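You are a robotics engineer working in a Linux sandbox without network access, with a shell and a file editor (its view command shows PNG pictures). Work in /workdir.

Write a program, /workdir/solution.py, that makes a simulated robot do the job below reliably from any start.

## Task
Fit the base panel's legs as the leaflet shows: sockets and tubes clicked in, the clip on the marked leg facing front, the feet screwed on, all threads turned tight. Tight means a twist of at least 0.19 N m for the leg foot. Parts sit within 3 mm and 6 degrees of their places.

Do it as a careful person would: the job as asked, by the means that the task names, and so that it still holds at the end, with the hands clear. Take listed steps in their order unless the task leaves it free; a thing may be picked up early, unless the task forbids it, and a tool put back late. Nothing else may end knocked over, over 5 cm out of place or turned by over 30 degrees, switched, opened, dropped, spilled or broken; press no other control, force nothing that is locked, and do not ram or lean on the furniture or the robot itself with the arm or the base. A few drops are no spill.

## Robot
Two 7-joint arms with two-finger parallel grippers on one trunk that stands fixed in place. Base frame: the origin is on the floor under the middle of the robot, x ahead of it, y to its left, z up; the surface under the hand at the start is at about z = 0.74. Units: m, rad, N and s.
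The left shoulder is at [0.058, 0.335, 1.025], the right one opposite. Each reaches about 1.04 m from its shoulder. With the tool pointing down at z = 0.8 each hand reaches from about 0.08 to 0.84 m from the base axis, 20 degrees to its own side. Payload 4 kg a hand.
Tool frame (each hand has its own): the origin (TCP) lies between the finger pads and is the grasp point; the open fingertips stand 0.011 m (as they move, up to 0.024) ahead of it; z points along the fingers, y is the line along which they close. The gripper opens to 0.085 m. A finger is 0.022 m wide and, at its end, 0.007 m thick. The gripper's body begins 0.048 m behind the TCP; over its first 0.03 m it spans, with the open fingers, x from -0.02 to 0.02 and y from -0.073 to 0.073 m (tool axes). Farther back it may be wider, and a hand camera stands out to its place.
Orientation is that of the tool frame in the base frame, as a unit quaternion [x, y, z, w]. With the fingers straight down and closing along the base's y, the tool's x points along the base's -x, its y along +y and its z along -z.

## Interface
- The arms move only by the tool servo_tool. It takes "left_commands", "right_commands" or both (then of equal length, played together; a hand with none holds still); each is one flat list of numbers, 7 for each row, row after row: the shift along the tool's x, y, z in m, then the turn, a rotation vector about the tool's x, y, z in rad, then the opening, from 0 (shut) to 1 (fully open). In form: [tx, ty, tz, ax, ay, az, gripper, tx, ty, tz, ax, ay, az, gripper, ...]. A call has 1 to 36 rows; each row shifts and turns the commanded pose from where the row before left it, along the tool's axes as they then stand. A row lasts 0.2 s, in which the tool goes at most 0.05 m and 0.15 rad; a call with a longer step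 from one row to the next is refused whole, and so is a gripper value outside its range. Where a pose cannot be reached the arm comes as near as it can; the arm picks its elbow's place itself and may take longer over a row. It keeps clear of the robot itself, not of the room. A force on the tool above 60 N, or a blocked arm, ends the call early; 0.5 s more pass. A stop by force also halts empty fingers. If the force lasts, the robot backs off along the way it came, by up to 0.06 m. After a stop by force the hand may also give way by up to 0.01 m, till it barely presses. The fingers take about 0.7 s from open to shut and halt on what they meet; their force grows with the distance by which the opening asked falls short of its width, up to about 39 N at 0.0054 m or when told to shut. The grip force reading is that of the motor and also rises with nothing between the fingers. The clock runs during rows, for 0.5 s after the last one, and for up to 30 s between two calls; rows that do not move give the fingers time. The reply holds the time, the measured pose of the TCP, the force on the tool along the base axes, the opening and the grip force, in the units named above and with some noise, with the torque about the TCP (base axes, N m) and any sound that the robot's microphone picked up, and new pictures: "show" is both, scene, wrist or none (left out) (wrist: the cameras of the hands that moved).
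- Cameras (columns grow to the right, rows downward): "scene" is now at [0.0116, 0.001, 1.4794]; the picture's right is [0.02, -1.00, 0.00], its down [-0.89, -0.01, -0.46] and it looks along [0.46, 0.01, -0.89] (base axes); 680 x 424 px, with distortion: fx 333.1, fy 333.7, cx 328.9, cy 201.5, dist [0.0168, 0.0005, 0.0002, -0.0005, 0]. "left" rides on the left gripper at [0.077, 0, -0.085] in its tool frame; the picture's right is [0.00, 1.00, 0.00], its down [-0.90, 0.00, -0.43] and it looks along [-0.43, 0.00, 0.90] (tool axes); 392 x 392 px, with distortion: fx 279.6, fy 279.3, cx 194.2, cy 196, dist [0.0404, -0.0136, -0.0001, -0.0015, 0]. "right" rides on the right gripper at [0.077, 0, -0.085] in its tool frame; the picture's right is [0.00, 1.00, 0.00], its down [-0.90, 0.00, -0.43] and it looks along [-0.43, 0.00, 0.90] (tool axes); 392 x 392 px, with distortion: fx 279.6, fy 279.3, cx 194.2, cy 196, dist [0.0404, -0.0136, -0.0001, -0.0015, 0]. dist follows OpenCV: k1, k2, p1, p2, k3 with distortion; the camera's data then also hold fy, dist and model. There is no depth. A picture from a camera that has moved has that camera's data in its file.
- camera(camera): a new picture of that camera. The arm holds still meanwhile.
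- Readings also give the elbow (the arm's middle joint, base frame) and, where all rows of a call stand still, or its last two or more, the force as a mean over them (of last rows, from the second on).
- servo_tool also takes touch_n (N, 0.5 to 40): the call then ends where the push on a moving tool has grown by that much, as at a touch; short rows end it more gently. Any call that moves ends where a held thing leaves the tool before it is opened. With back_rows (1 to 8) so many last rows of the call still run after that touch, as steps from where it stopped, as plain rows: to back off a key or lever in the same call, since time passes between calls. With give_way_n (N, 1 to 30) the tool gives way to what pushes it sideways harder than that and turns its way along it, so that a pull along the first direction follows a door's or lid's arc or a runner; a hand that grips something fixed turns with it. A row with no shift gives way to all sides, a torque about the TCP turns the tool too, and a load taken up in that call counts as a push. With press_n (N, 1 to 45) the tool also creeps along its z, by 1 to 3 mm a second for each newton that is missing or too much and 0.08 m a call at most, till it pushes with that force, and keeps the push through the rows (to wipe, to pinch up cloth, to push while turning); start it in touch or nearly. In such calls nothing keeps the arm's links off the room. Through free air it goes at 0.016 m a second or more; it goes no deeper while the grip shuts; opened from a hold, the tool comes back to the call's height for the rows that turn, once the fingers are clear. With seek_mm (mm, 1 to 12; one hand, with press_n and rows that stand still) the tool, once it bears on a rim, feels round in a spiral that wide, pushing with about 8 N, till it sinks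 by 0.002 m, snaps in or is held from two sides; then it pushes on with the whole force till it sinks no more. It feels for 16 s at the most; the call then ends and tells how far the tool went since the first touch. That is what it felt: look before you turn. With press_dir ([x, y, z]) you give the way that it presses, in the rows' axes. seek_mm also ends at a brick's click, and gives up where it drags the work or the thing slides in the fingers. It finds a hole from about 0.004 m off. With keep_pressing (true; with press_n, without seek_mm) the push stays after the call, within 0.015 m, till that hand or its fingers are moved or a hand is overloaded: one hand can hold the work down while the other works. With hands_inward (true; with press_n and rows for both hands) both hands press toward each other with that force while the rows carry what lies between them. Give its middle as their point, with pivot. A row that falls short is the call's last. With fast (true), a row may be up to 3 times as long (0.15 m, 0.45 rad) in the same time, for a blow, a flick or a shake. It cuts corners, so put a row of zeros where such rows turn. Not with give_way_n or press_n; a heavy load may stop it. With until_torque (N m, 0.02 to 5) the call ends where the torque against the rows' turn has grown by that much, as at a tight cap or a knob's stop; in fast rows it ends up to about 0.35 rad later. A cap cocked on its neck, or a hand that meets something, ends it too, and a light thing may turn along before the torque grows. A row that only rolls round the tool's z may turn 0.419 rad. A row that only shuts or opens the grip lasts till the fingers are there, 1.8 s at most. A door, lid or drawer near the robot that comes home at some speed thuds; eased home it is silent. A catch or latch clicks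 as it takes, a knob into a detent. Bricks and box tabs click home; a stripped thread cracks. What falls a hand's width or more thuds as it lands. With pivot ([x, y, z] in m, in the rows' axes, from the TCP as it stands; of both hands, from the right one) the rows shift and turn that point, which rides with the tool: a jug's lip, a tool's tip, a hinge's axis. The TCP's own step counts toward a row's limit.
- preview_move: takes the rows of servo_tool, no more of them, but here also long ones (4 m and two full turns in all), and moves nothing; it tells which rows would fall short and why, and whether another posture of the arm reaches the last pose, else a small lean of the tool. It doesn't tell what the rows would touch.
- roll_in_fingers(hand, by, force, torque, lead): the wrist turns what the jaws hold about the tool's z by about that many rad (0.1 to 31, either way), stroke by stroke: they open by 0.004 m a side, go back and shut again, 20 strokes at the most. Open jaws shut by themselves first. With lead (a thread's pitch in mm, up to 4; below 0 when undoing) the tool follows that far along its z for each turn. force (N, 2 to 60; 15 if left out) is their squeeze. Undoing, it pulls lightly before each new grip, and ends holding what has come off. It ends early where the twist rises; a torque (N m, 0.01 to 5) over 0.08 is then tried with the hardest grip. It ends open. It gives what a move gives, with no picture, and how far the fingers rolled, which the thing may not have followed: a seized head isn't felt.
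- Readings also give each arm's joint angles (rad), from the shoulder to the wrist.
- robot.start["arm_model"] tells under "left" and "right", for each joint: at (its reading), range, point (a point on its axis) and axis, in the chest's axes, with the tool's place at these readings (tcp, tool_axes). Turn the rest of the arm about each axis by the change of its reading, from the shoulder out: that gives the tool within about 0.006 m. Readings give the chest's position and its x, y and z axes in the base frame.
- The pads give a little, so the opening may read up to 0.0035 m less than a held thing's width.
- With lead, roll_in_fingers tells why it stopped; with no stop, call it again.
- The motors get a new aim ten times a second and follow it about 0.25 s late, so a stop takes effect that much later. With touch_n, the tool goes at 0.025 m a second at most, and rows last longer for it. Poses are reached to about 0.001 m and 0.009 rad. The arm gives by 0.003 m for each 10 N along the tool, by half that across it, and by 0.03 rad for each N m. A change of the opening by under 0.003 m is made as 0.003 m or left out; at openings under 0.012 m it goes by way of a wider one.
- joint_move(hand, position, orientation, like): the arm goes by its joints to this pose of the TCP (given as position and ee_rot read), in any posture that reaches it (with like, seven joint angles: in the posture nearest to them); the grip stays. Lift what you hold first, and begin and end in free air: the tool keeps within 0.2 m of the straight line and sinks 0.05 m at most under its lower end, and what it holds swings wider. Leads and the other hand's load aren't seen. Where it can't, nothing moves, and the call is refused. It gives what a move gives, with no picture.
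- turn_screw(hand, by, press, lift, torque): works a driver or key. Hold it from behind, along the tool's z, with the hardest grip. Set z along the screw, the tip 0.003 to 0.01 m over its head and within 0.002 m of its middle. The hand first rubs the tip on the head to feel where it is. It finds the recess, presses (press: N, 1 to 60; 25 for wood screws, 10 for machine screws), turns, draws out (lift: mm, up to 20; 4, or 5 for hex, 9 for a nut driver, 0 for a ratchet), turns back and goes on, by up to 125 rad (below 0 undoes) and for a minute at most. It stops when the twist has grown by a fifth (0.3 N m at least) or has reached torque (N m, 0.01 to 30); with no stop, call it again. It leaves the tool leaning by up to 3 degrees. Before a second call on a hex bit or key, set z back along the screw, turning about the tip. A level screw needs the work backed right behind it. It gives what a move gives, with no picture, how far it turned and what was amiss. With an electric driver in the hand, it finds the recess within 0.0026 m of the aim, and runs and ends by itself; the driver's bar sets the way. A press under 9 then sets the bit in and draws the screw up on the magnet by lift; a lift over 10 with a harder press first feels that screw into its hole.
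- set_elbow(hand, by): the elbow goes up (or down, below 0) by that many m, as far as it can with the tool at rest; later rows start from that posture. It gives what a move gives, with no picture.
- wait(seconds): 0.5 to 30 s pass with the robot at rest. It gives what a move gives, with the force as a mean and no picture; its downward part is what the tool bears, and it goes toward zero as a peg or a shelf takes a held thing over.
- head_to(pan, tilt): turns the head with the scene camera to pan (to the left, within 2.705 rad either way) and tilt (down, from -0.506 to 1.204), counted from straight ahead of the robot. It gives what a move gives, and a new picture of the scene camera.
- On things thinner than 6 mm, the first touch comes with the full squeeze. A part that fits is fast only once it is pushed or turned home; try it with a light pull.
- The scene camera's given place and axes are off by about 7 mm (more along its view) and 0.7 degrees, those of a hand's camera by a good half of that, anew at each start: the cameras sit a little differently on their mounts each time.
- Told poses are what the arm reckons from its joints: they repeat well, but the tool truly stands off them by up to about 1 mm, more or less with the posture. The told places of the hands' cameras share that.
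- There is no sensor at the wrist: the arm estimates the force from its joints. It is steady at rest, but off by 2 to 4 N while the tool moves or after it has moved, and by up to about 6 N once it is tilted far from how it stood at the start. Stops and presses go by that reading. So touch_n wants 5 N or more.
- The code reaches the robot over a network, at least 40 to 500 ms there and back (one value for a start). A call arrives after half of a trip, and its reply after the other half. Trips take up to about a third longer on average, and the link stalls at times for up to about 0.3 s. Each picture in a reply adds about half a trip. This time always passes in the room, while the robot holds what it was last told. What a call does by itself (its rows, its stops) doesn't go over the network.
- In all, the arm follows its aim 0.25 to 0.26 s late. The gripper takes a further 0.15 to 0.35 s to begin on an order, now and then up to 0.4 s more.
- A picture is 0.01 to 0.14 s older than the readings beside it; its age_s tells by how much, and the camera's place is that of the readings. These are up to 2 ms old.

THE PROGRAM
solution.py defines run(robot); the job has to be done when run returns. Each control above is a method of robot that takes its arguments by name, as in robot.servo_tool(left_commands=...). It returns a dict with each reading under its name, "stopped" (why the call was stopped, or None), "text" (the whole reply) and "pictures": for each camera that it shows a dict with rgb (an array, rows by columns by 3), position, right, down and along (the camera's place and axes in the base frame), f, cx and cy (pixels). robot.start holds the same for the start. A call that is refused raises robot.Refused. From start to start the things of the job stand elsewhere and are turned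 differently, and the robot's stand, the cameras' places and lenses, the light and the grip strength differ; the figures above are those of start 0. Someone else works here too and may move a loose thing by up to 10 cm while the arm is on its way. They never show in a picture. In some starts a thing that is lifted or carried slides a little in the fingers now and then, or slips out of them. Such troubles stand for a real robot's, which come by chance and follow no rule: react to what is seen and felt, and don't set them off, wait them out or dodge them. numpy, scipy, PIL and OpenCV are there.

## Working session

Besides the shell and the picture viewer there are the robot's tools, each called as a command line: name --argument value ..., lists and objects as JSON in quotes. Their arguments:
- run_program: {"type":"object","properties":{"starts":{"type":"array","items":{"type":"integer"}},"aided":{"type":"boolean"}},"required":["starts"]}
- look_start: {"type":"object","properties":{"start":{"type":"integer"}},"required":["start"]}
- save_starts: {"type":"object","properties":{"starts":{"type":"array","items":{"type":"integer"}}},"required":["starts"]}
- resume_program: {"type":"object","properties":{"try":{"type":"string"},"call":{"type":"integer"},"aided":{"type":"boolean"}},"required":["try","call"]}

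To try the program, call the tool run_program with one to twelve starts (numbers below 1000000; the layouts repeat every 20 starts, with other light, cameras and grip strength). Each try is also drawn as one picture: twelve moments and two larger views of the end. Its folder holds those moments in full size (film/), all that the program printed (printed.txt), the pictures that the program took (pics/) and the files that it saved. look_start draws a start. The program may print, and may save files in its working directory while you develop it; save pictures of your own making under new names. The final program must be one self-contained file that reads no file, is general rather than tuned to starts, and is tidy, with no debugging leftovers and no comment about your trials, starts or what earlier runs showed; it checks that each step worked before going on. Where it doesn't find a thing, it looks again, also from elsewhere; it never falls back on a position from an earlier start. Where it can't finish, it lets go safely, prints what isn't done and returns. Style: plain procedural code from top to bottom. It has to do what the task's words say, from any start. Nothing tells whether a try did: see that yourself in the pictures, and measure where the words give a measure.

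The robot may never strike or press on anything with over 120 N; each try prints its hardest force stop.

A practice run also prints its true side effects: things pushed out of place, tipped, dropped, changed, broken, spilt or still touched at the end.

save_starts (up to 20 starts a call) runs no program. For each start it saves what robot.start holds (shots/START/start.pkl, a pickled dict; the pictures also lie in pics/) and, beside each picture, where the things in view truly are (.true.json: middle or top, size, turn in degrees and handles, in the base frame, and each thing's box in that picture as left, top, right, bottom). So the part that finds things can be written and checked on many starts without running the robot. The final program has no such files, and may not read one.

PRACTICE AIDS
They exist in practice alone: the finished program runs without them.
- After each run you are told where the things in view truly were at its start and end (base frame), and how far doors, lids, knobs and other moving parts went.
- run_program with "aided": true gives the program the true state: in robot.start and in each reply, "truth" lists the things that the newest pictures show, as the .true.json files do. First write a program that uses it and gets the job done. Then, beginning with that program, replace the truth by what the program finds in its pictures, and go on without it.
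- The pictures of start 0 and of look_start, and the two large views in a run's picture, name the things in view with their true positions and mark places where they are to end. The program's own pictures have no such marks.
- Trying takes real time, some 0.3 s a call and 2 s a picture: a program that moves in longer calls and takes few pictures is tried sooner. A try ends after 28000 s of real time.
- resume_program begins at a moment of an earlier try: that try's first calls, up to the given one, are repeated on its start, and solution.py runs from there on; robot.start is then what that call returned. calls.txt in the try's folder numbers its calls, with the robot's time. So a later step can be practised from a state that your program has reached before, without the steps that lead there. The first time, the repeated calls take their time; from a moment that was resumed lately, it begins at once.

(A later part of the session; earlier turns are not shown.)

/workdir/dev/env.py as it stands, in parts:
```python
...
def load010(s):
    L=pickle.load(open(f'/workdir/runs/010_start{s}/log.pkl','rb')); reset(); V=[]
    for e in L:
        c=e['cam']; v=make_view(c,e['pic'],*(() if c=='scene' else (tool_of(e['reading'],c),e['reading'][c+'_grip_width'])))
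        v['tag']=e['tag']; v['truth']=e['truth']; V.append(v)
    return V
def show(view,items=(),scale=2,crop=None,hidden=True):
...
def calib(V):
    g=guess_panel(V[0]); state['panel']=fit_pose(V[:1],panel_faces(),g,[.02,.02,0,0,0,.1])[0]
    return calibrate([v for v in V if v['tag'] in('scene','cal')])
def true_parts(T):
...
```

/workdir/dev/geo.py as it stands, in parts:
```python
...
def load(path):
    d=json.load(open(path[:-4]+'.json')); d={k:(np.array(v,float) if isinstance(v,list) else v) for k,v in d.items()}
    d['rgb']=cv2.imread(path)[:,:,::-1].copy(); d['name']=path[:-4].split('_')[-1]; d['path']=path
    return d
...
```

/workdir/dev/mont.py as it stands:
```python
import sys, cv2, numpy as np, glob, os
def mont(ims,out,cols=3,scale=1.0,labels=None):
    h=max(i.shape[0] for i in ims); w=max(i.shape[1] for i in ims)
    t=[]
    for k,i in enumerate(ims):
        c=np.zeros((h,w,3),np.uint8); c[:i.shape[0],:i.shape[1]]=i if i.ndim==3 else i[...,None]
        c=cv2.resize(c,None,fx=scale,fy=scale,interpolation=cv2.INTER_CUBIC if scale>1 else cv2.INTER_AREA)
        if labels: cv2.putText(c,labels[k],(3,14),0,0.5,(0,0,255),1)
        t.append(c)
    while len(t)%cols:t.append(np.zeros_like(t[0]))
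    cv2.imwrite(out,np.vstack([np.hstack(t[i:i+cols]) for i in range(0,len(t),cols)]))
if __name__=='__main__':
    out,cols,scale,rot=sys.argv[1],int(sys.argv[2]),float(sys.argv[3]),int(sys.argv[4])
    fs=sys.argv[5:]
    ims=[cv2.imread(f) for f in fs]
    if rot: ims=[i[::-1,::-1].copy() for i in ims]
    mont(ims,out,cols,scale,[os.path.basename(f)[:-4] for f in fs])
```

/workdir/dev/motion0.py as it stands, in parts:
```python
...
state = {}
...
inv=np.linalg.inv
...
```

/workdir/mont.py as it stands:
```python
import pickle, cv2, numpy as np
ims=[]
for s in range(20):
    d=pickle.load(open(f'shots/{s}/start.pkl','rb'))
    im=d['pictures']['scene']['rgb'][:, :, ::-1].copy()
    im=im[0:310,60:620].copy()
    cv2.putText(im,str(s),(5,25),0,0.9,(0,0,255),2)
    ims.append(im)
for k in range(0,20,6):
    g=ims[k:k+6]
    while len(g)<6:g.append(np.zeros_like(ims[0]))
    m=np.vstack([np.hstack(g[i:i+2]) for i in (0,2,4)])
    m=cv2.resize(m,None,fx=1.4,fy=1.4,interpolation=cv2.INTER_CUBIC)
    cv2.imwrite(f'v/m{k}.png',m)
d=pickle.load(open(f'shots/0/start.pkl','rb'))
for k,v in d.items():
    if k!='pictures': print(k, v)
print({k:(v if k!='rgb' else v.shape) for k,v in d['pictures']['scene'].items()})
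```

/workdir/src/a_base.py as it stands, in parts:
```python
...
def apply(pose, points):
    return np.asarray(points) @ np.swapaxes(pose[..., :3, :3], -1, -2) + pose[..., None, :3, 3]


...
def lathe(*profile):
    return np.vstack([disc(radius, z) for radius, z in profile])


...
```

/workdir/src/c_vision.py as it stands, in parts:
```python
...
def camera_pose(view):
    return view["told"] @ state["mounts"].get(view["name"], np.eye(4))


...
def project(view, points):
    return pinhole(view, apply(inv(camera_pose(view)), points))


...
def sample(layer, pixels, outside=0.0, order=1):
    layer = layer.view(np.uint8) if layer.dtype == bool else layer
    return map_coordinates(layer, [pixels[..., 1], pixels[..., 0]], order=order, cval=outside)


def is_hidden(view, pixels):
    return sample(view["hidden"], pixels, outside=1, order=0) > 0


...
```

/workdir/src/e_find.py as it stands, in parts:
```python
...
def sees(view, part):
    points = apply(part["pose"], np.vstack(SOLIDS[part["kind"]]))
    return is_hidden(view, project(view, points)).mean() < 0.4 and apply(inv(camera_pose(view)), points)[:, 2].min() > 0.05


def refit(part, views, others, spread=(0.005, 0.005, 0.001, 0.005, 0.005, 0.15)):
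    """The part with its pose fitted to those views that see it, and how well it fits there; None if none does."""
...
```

```bash
cd /workdir; python -c "
import sys,glob,cv2
sys.path.insert(0,'dev')
from mont import mont
fs=sorted(glob.glob('runs/009_start1/pics/0*_left.png')+glob.glob('runs/009_start1/pics/0*_right.png'))[2:]
print(fs)
ims=[cv2.imread(f) for f in fs][:24]
mont(ims,'v/a.png',6,0.7)
"
```

```text
['runs/009_start1/pics/007_left.png', 'runs/009_start1/pics/009_left.png', 'runs/009_start1/pics/012_left.png', 'runs/009_start1/pics/014_left.png', 'runs/009_start1/pics/016_left.png', 'runs/009_start1/pics/019_left.png', 'runs/009_start1/pics/024_left.png', 'runs/009_start1/pics/026_left.png', 'runs/009_start1/pics/030_left.png', 'runs/009_start1/pics/033_left.png', 'runs/009_start1/pics/036_left.png', 'runs/009_start1/pics/045_left.png', 'runs/009_start1/pics/048_left.png', 'runs/009_start1/pics/051_left.png', 'runs/009_start1/pics/055_left.png', 'runs/009_start1/pics/057_left.png', 'runs/009_start1/pics/067_left.png', 'runs/009_start1/pics/069_left.png', 'runs/009_start1/pics/073_left.png', 'runs/009_start1/pics/076_left.png', 'runs/009_start1/pics/078_left.png', 'runs/009_start1/pics/089_left.png', 'runs/009_start1/pics/091_left.png', 'runs/009_start1/pics/095_left.png', 'runs/009_start1/pics/098_left.png']
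```

```bash
cd /workdir; python -c "
import sys,glob,cv2,json
sys.path.insert(0,'dev')
from mont import mont
ims=[];lab=[]
for s in (3,7,8):
    L=json.load(open(glob.glob(f'runs/009_start{s}/log*.json')[0]))
    fs=sorted(f for f in glob.glob(f'runs/009_start{s}/pics/*.png') if not f.split('/')[-1].startswith('000'))
    n=0
    for f in fs:
        j=json.load(open(f[:-4]+'.json'))
        e=[e for e in L if max(abs(a-b) for a,b in zip(e['pos'],j['position']))<1e-4]
        if e and e[0]['tag']=='carried' and e[0]['state'][e[0]['cam']+'_grip_width']>0.01:
            ims.append(cv2.imread(f)); lab.append(f[5:-4].replace('pics/',''))
print(len(ims))
mont(ims[:15],'v/a.png',5,0.85,lab)
"
```

```text
21
```

View /workdir/v/a.png

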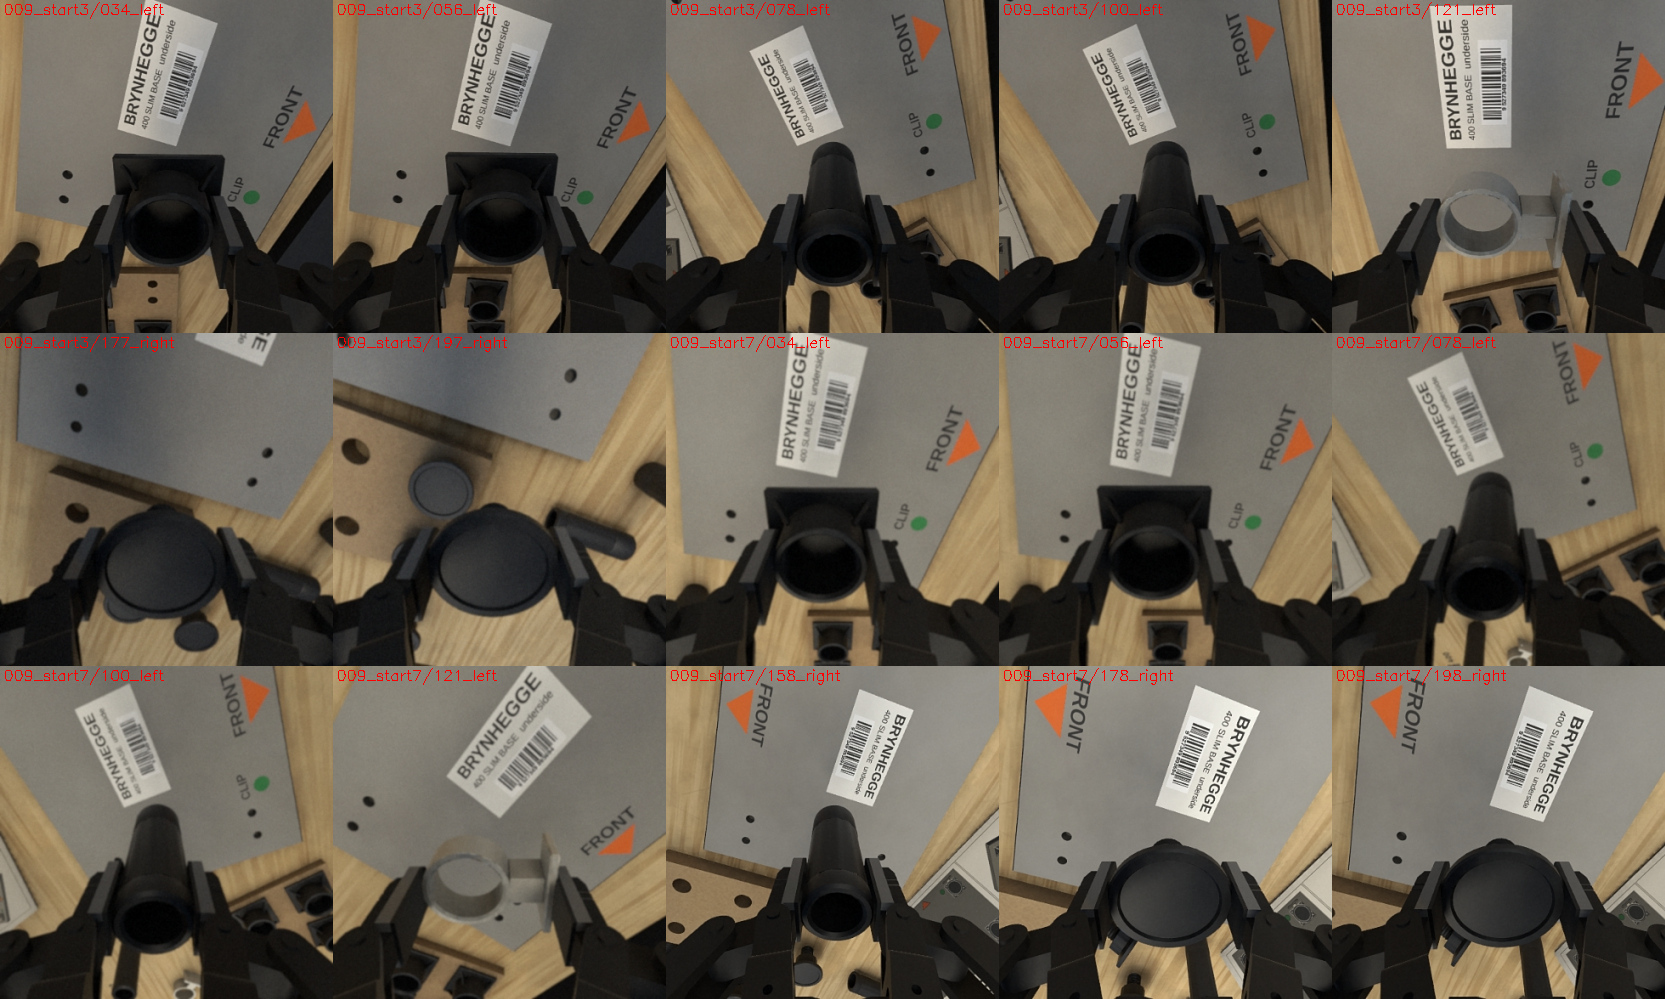

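```bash
cd /workdir; df -h . | tail -1; du -sh runs; cat runs/00[2-9]*/printed.txt | grep -i -E "stop|heard|short of|reach|preview" | sed -E 's/[-0-9.]+/N/g' | cut -c1-330 | sort | uniq -c | sort -rn | head -24
```

```text
/dev/vda        252G  2.2G   80G   3% /
306M	runs
      4 STOP stopped in row N (left hand): the force on the tool changed by as much as was asked; the commanded pose now lies on the row's line, as far along as the tool got
      2 pN t N [N N N] rv [N N N] F [N, N, N] M [N, N, N] w N N ['heard: snap']
      2 STOP stopped in row N (right hand): the force on the tool changed by as much as was asked; the commanded pose now lies on the row's line, as far along as the tool got
      1 {'stopped': 'the twist at the wrist rose to the torque asked for', 'time': N, 'left_position': [N, N, N], 'left_ee_rot': [N, N, N, N], 'left_ft_force': [N, N, N], 'left_mean force': [N, N, N], 'left_moment': [N, N, N], 'left_grip_width': N, 'left_grip_force': N, 'left_joint angles': [N, N, N, N, N, N, N], 'left_elbow': [N, N, N]
      1 touch t N [N N N] rv [N N N] F [N, N, N] M [N, N, N] w N N ["stopped in row N (left hand): the force on the tool changed by as much as was asked; the commanded pose now lies on the row's line, as far along as the tool got"]
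      1 touch t N [N N N] rv [N  N N] F [N, N, N] M [N, N, N] w N N ["stopped in row N (left hand): the force on the tool changed by as much as was asked; the commanded pose now lies on the row's line, as far along as the tool got"]
      1 touch t N [N N N] rv [   N   N   N] F [N, N, N] M [N, N, N] w N N ["stopped in row N (left hand): the force on the tool changed by as much as was asked; the commanded pose now lies on the row's line, as far along as the tool got"]
      1 touch t N [N N N ] rv [  N  N N ] F [N, N, N] M [N, N, N] w N N ["stopped in row N (right hand): the force on the tool changed by as much as was asked; the commanded pose now lies on the row's line, as far along as the tool got"]
      1 roll t N [N N N] rv [ N   N   N] F [N, N, N] M [N, N, N] w N N ['fingers rolled: N', 'strokes: N', 'stopped: the twist at the wrist rose to the torque asked for']
      1 roll t N [N N    N] rv [ N  N  N ] F [N, N, N] M [N, N, N] w N N ['fingers rolled: N', 'strokes: N', 'stopped: the twist at the wrist rose to the torque asked for']
      1 every row is in reach
      1 STOP stopped in row N (right hand): the torque grew by the amount asked; the commanded pose is now the measured one
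      1  t N [N N N] rv [  N    N N] F [N, N, N] M [N, N, N] w N N ['stopped in row N (right hand): the torque grew by the amount asked; the commanded pose is now the measured one']
```

```bash
cd /workdir; tail -32 runs/008_start0/printed.txt | cut -c1-190; tail -30 runs/008_start0/solution.py; python - <<'E'
import json
for s in range(20):
    T=json.load(open(f'/workdir/shots/{s}/pics/000_scene.true.json'))['things']
    print(s,[t['yaw'] for t in T if t['name']=='leg socket'],[t['yaw'] for t in T if t['name']=='socket board'],[t['tilt'] for t in T if t['name'] in('leg tube','leg foot')])
E
```

```text
 t 242.0 [0.2839 0.1983 0.8891] rv [ 0.38 -0.76 90.4 ] F [0.4, -0.8, 1.1] M [0.21, 0.22, -0.08] w 0.0707 0.1 []
roll t 282.3 [0.2825 0.1993 0.8875] rv [ -0.15   0.   143.28] F [0.2, 0.1, -0.3] M [-0.05, 0.12, -0.2] w 0.0707 0.0 ['fingers rolled: 5.969', 'strokes: 4', 'stopped: the twist at the wrist r
[1.253, 0.759, 0.157, 1.255, -0.117, 1.138, -1.73]
    {'name': 'leg clip', 'centre': [0.274, 0.199, 0.797], 'size': [0.044, 0.061, 0.022], 'yaw': -88.0, 'tilt': 0, 'foot_top_z': [0.786, 0.808]}
    {'name': 'leg tube', 'centre': [0.283, 0.199, 0.813], 'size': [0.033, 0.033, 0.1], 'yaw': -68.0, 'tilt': 0, 'foot_top_z': [0.763, 0.863]}
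    {'name': 'leg foot', 'centre': [0.283, 0.199, 0.865], 'size': [0.058, 0.058, 0.048], 'yaw': -61.0, 'tilt': 0, 'foot_top_z': [0.841, 0.889]}
    {'name': 'leg socket', 'centre': [0.283, 0.199, 0.767], 'size': [0.056, 0.056, 0.038], 'yaw': -91.0, 'tilt': 0, 'foot_top_z': [0.748, 0.786]}
roll t 294.1 [0.2834 0.2    0.8883] rv [ -0.15  -0.3  139.5 ] F [0.0, 0.0, -1.0] M [-0.05, 0.08, -0.06] w 0.0707 0.1 ['fingers rolled: 0.035', 'strokes: 2', 'stopped: the twist at the wrist 
[1.26, 0.757, 0.173, 1.253, -0.129, 1.138, -1.787]
    {'name': 'leg clip', 'centre': [0.275, 0.2, 0.797], 'size': [0.044, 0.061, 0.022], 'yaw': -90.0, 'tilt': 0, 'foot_top_z': [0.786, 0.808]}
    {'name': 'leg tube', 'centre': [0.284, 0.2, 0.813], 'size': [0.033, 0.033, 0.1], 'yaw': -70.0, 'tilt': 0, 'foot_top_z': [0.763, 0.863]}
    {'name': 'leg foot', 'centre': [0.284, 0.2, 0.865], 'size': [0.058, 0.058, 0.048], 'yaw': -63.0, 'tilt': 0, 'foot_top_z': [0.841, 0.889]}
    {'name': 'leg socket', 'centre': [0.284, 0.2, 0.767], 'size': [0.056, 0.056, 0.038], 'yaw': -92.0, 'tilt': 0, 'foot_top_z': [0.748, 0.786]}
{'stopped': 'the twist at the wrist rose to the torque asked for', 'time': 294.1, 'left_position': [0.2838, 0.2931, 0.9286], 'left_ee_rot': [0.627, 0.627, -0.327, 0.326], 'left_ft_force': [-
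grip right 0 0.0574 39.0
 t 297.1 [0.2835 0.2001 0.8886] rv [  0.    -0.15 139.4 ] F [0.3, 0.1, -0.9] M [-0.08, 0.02, -0.08] w 0.0574 38.1 []
STOP stopped in row 3 (right hand): the torque grew by the amount asked; the commanded pose is now the measured one
 t 298.2 [0.2836 0.2002 0.8886] rv [  0.    -0.15 139.04] F [-0.1, 0.0, -0.2] M [0.09, -0.02, -0.05] w 0.0574 38.3 ['stopped in row 3 (right hand): the torque grew by the amount asked; the c
 t 299.2 [0.2836 0.2002 0.8886] rv [ -0.15  -0.15 139.04] F [0.0, -0.2, -0.3] M [0.1, -0.01, -0.06] w 0.0574 38.4 []
    {'name': 'leg clip', 'centre': [0.275, 0.2, 0.797], 'size': [0.044, 0.061, 0.022], 'yaw': -90.0, 'tilt': 0, 'foot_top_z': [0.786, 0.808]}
    {'name': 'leg tube', 'centre': [0.284, 0.2, 0.813], 'size': [0.033, 0.033, 0.1], 'yaw': -70.0, 'tilt': 0, 'foot_top_z': [0.763, 0.863]}
    {'name': 'leg foot', 'centre': [0.284, 0.2, 0.865], 'size': [0.058, 0.058, 0.048], 'yaw': -63.0, 'tilt': 0, 'foot_top_z': [0.841, 0.889]}
    {'name': 'leg socket', 'centre': [0.284, 0.2, 0.767], 'size': [0.056, 0.056, 0.038], 'yaw': -93.0, 'tilt': 0, 'foot_top_z': [0.748, 0.786]}
grip right 1 0.0851 0.1
 t 301.8 [0.2836 0.2002 0.8886] rv [ -0.15  -0.15 139.04] F [-0.4, -0.3, -0.3] M [0.09, -0.01, -0.14] w 0.0851 0.1 []
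 t 303.0 [0.2836 0.1999 0.9782] rv [ -0.15  -0.15 139.04] F [0.5, -1.0, -0.1] M [0.21, 0.2, -0.04] w 0.0851 0.1 []
def init(robot):
    S['robot']=robot; upd(robot.start)
def brief(h,r,tag=''):
    p,R=pose(h)
    extra=[l for l in r['text'].split('\n') if not l.startswith(('left_','right_','chest','head','time','left joints','right joints'))]
    print(tag,'t',r['time'],p,'rv',np.degrees(Rot.from_matrix(R@down().T).as_rotvec()).round(2),'F',r[h+'_ft_force'],'M',r[h+'_moment'],'w',r[h+'_grip_width'],r[h+'_grip_force'],extra)
def still(h,n=1,**k):
    return servo(h,[[0,0,0,0,0,0,G[h]]]*n,**k)
def leg(sx,sy):
    a=np.radians(-85.9); return np.array([0.3832,0.0715])+np.array([[np.cos(a),-np.sin(a)],[np.sin(a),np.cos(a)]])@[sx*0.135,sy*0.09]
def tr(r,names):
    for t in r.get('truth',{}).get('things',[]) if isinstance(r.get('truth'),dict) else r.get('truth',[]):
        if t['name'] in names and abs(t['centre'][1]-0.2)<0.04: print('   ',t)
def run(robot):
    init(robot)
    h='right'; G[h]=0.83
    brief(h,servo(h,[[0,0,0.006,0,0,0,G[h]]]))
    for i in range(2):
        r=upd(robot.roll_in_fingers(hand=h,by=12,force=20,torque=0.35,lead=4.0)); brief(h,r,'roll'); print(r['right_joint angles'])
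        tr(robot.camera(camera='left'),['leg foot','leg tube','leg clip','leg socket'])
    print({k:v for k,v in r.items() if k not in('text','truth','pictures')})
    grip(h,0)
    brief(h,still(h,2))
    brief(h,servo(h,[[0,0,0,0,0,0.03,0]]*15,until_torque=0.4))
    brief(h,still(h,2))
    tr(robot.camera(camera='left'),['leg foot','leg tube','leg clip','leg socket'])
    grip(h,1)
    brief(h,still(h,2))
    brief(h,servo(h,[[0,0,-0.03,0,0,0,1]]*3))
    snap('scene')
0 [-115.0, -115.0, -115.0, -115.0] [] [0, 0, 90, 0, 90, 0, 90, 0]
1 [-81.0, -81.0, -81.0, -81.0] [-81.0] [0, 67, 0, 0, 90, 0, 90, 0]
2 [-73.0, -73.0, -73.0, -73.0] [-73.0] [0, 0, 0, 0, 90, 0, 90, 0]
3 [-71.0, -71.0, -71.0, -71.0] [-71.0] [0, 0, 0, 0, 0, 0, 90, 0]
4 [-91.0, -91.0, -91.0, -91.0] [] [90, 0, 90, 66, 0, 0, 90, 0]
5 [-108.0, -108.0, -108.0, -108.0] [] [0, 0, 90, 0, 0, 0, 90, 0]
6 [-92.0, -92.0, -92.0, -92.0] [-92.0] [0, 0, 0, 0, 0, 0, 90, 0]
7 [-76.0, -76.0, -76.0, -76.0] [] [0, 0, 0, 67, 0, 67, 90, 0]
8 [-87.0, -87.0, -87.0, -87.0] [-87.0] [0, 0, 90, 0, 90, 0, 0, 0]
9 [-97.0, -97.0, -97.0, -97.0] [] [90, 0, 0, 0, 90, 0, 0, 0]
10 [-90.0, -90.0, -90.0, -90.0] [-90.0] [90, 66, 90, 0, 90, 0, 90, 0]
11 [-83.0, -83.0, -83.0, -83.0] [-83.0] [0, 0, 90, 0, 0, 0, 90, 0]
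12 [-89.0, -89.0, -89.0, -89.0] [-89.0] [90, 0, 90, 0, 90, 0, 90, 0]
13 [-97.0, -97.0, -97.0, -97.0] [] [0, 8, 90, 0, 90, 0, 0, 8]
14 [-103.0, -103.0, -103.0, -103.0] [-103.0] [90, 0, 0, 67, 0, 0, 0, 0]
15 [-81.0, -81.0, -81.0, -81.0] [-81.0] [90, 0, 90, 0, 0, 0, 90, 0]
16 [-108.0, -108.0, -108.0, -108.0] [-108.0] [0, 0, 0, 0, 0, 0, 90, 0]
17 [-93.0, -93.0, -93.0, -93.0] [-93.0] [0, 0, 90, 0, 0, 0, 90, 0]
18 [-94.0, -94.0, -94.0, -94.0] [-94.0] [0, 0, 90, 0, 0, 0, 90, 0]
19 [-88.0, -88.0, -88.0, -88.0] [-88.0] [0, 0, 0, 0, 0, 0, 90, 0]
```

```bash
cd /workdir; cat > dev/t_end.py <<'E'
from env import *
def end_contrast(view,pose):
    eye=apply(inv(pose),[camera_pose(view)[:3,3]])[0]
    z=0.1 if eye[2]>0.05 else 0.0
    sight=eye-(0,0,z); facing=abs(sight[2])/norm(sight)
    if 0<eye[2]<0.1: return None
    bore,rim=(project(view,apply(pose,p)) for p in (lathe((0.003,z),(0.007,z)),lathe((0.0137,z))))
    if is_hidden(view,rim).mean()>0.2: return None
    b,r=-sample(view['black'],bore),-sample(view['black'],rim)
    return z,facing,norm(sight),np.median(b),np.median(r),np.percentile(b,25),project(view,apply(pose,[(0,0,z)]))[0]
ims=[];lab=[]
for s in range(10):
    V=load010(s); calib(V); P=true_parts(V[0]['truth']); state.update(loose=P,fitted={},furniture=[],boards=[])
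    for p in P:
        if p['kind']!='tube': continue
        for v in V[1:]:
            if not sees(v,p): continue
            q=refit(p,[v],[o for o in P if o is not p])
            e=end_contrast(v,q['pose'])
            if e and e[1]>0.3 and e[2]<0.33:
                ims.append(show(v,scale=3,crop=(e[6],24),hidden=False)); ims[-1]=np.uint8(np.clip(ims[-1]*2.5,0,255)); lab.append(f"{'O' if e[0] else 'C'}{e[1]:.1f} {e[3]/e[4]:.2f} {e[4]:.2f}")
o=np.argsort(lab)
mont([ims[i] for i in o],'/workdir/v/a.png',11,1,[lab[i] for i in o]); print(len(ims))
E
cd dev; OPENBLAS_NUM_THREADS=1 python t_end.py
```

```text
67
```

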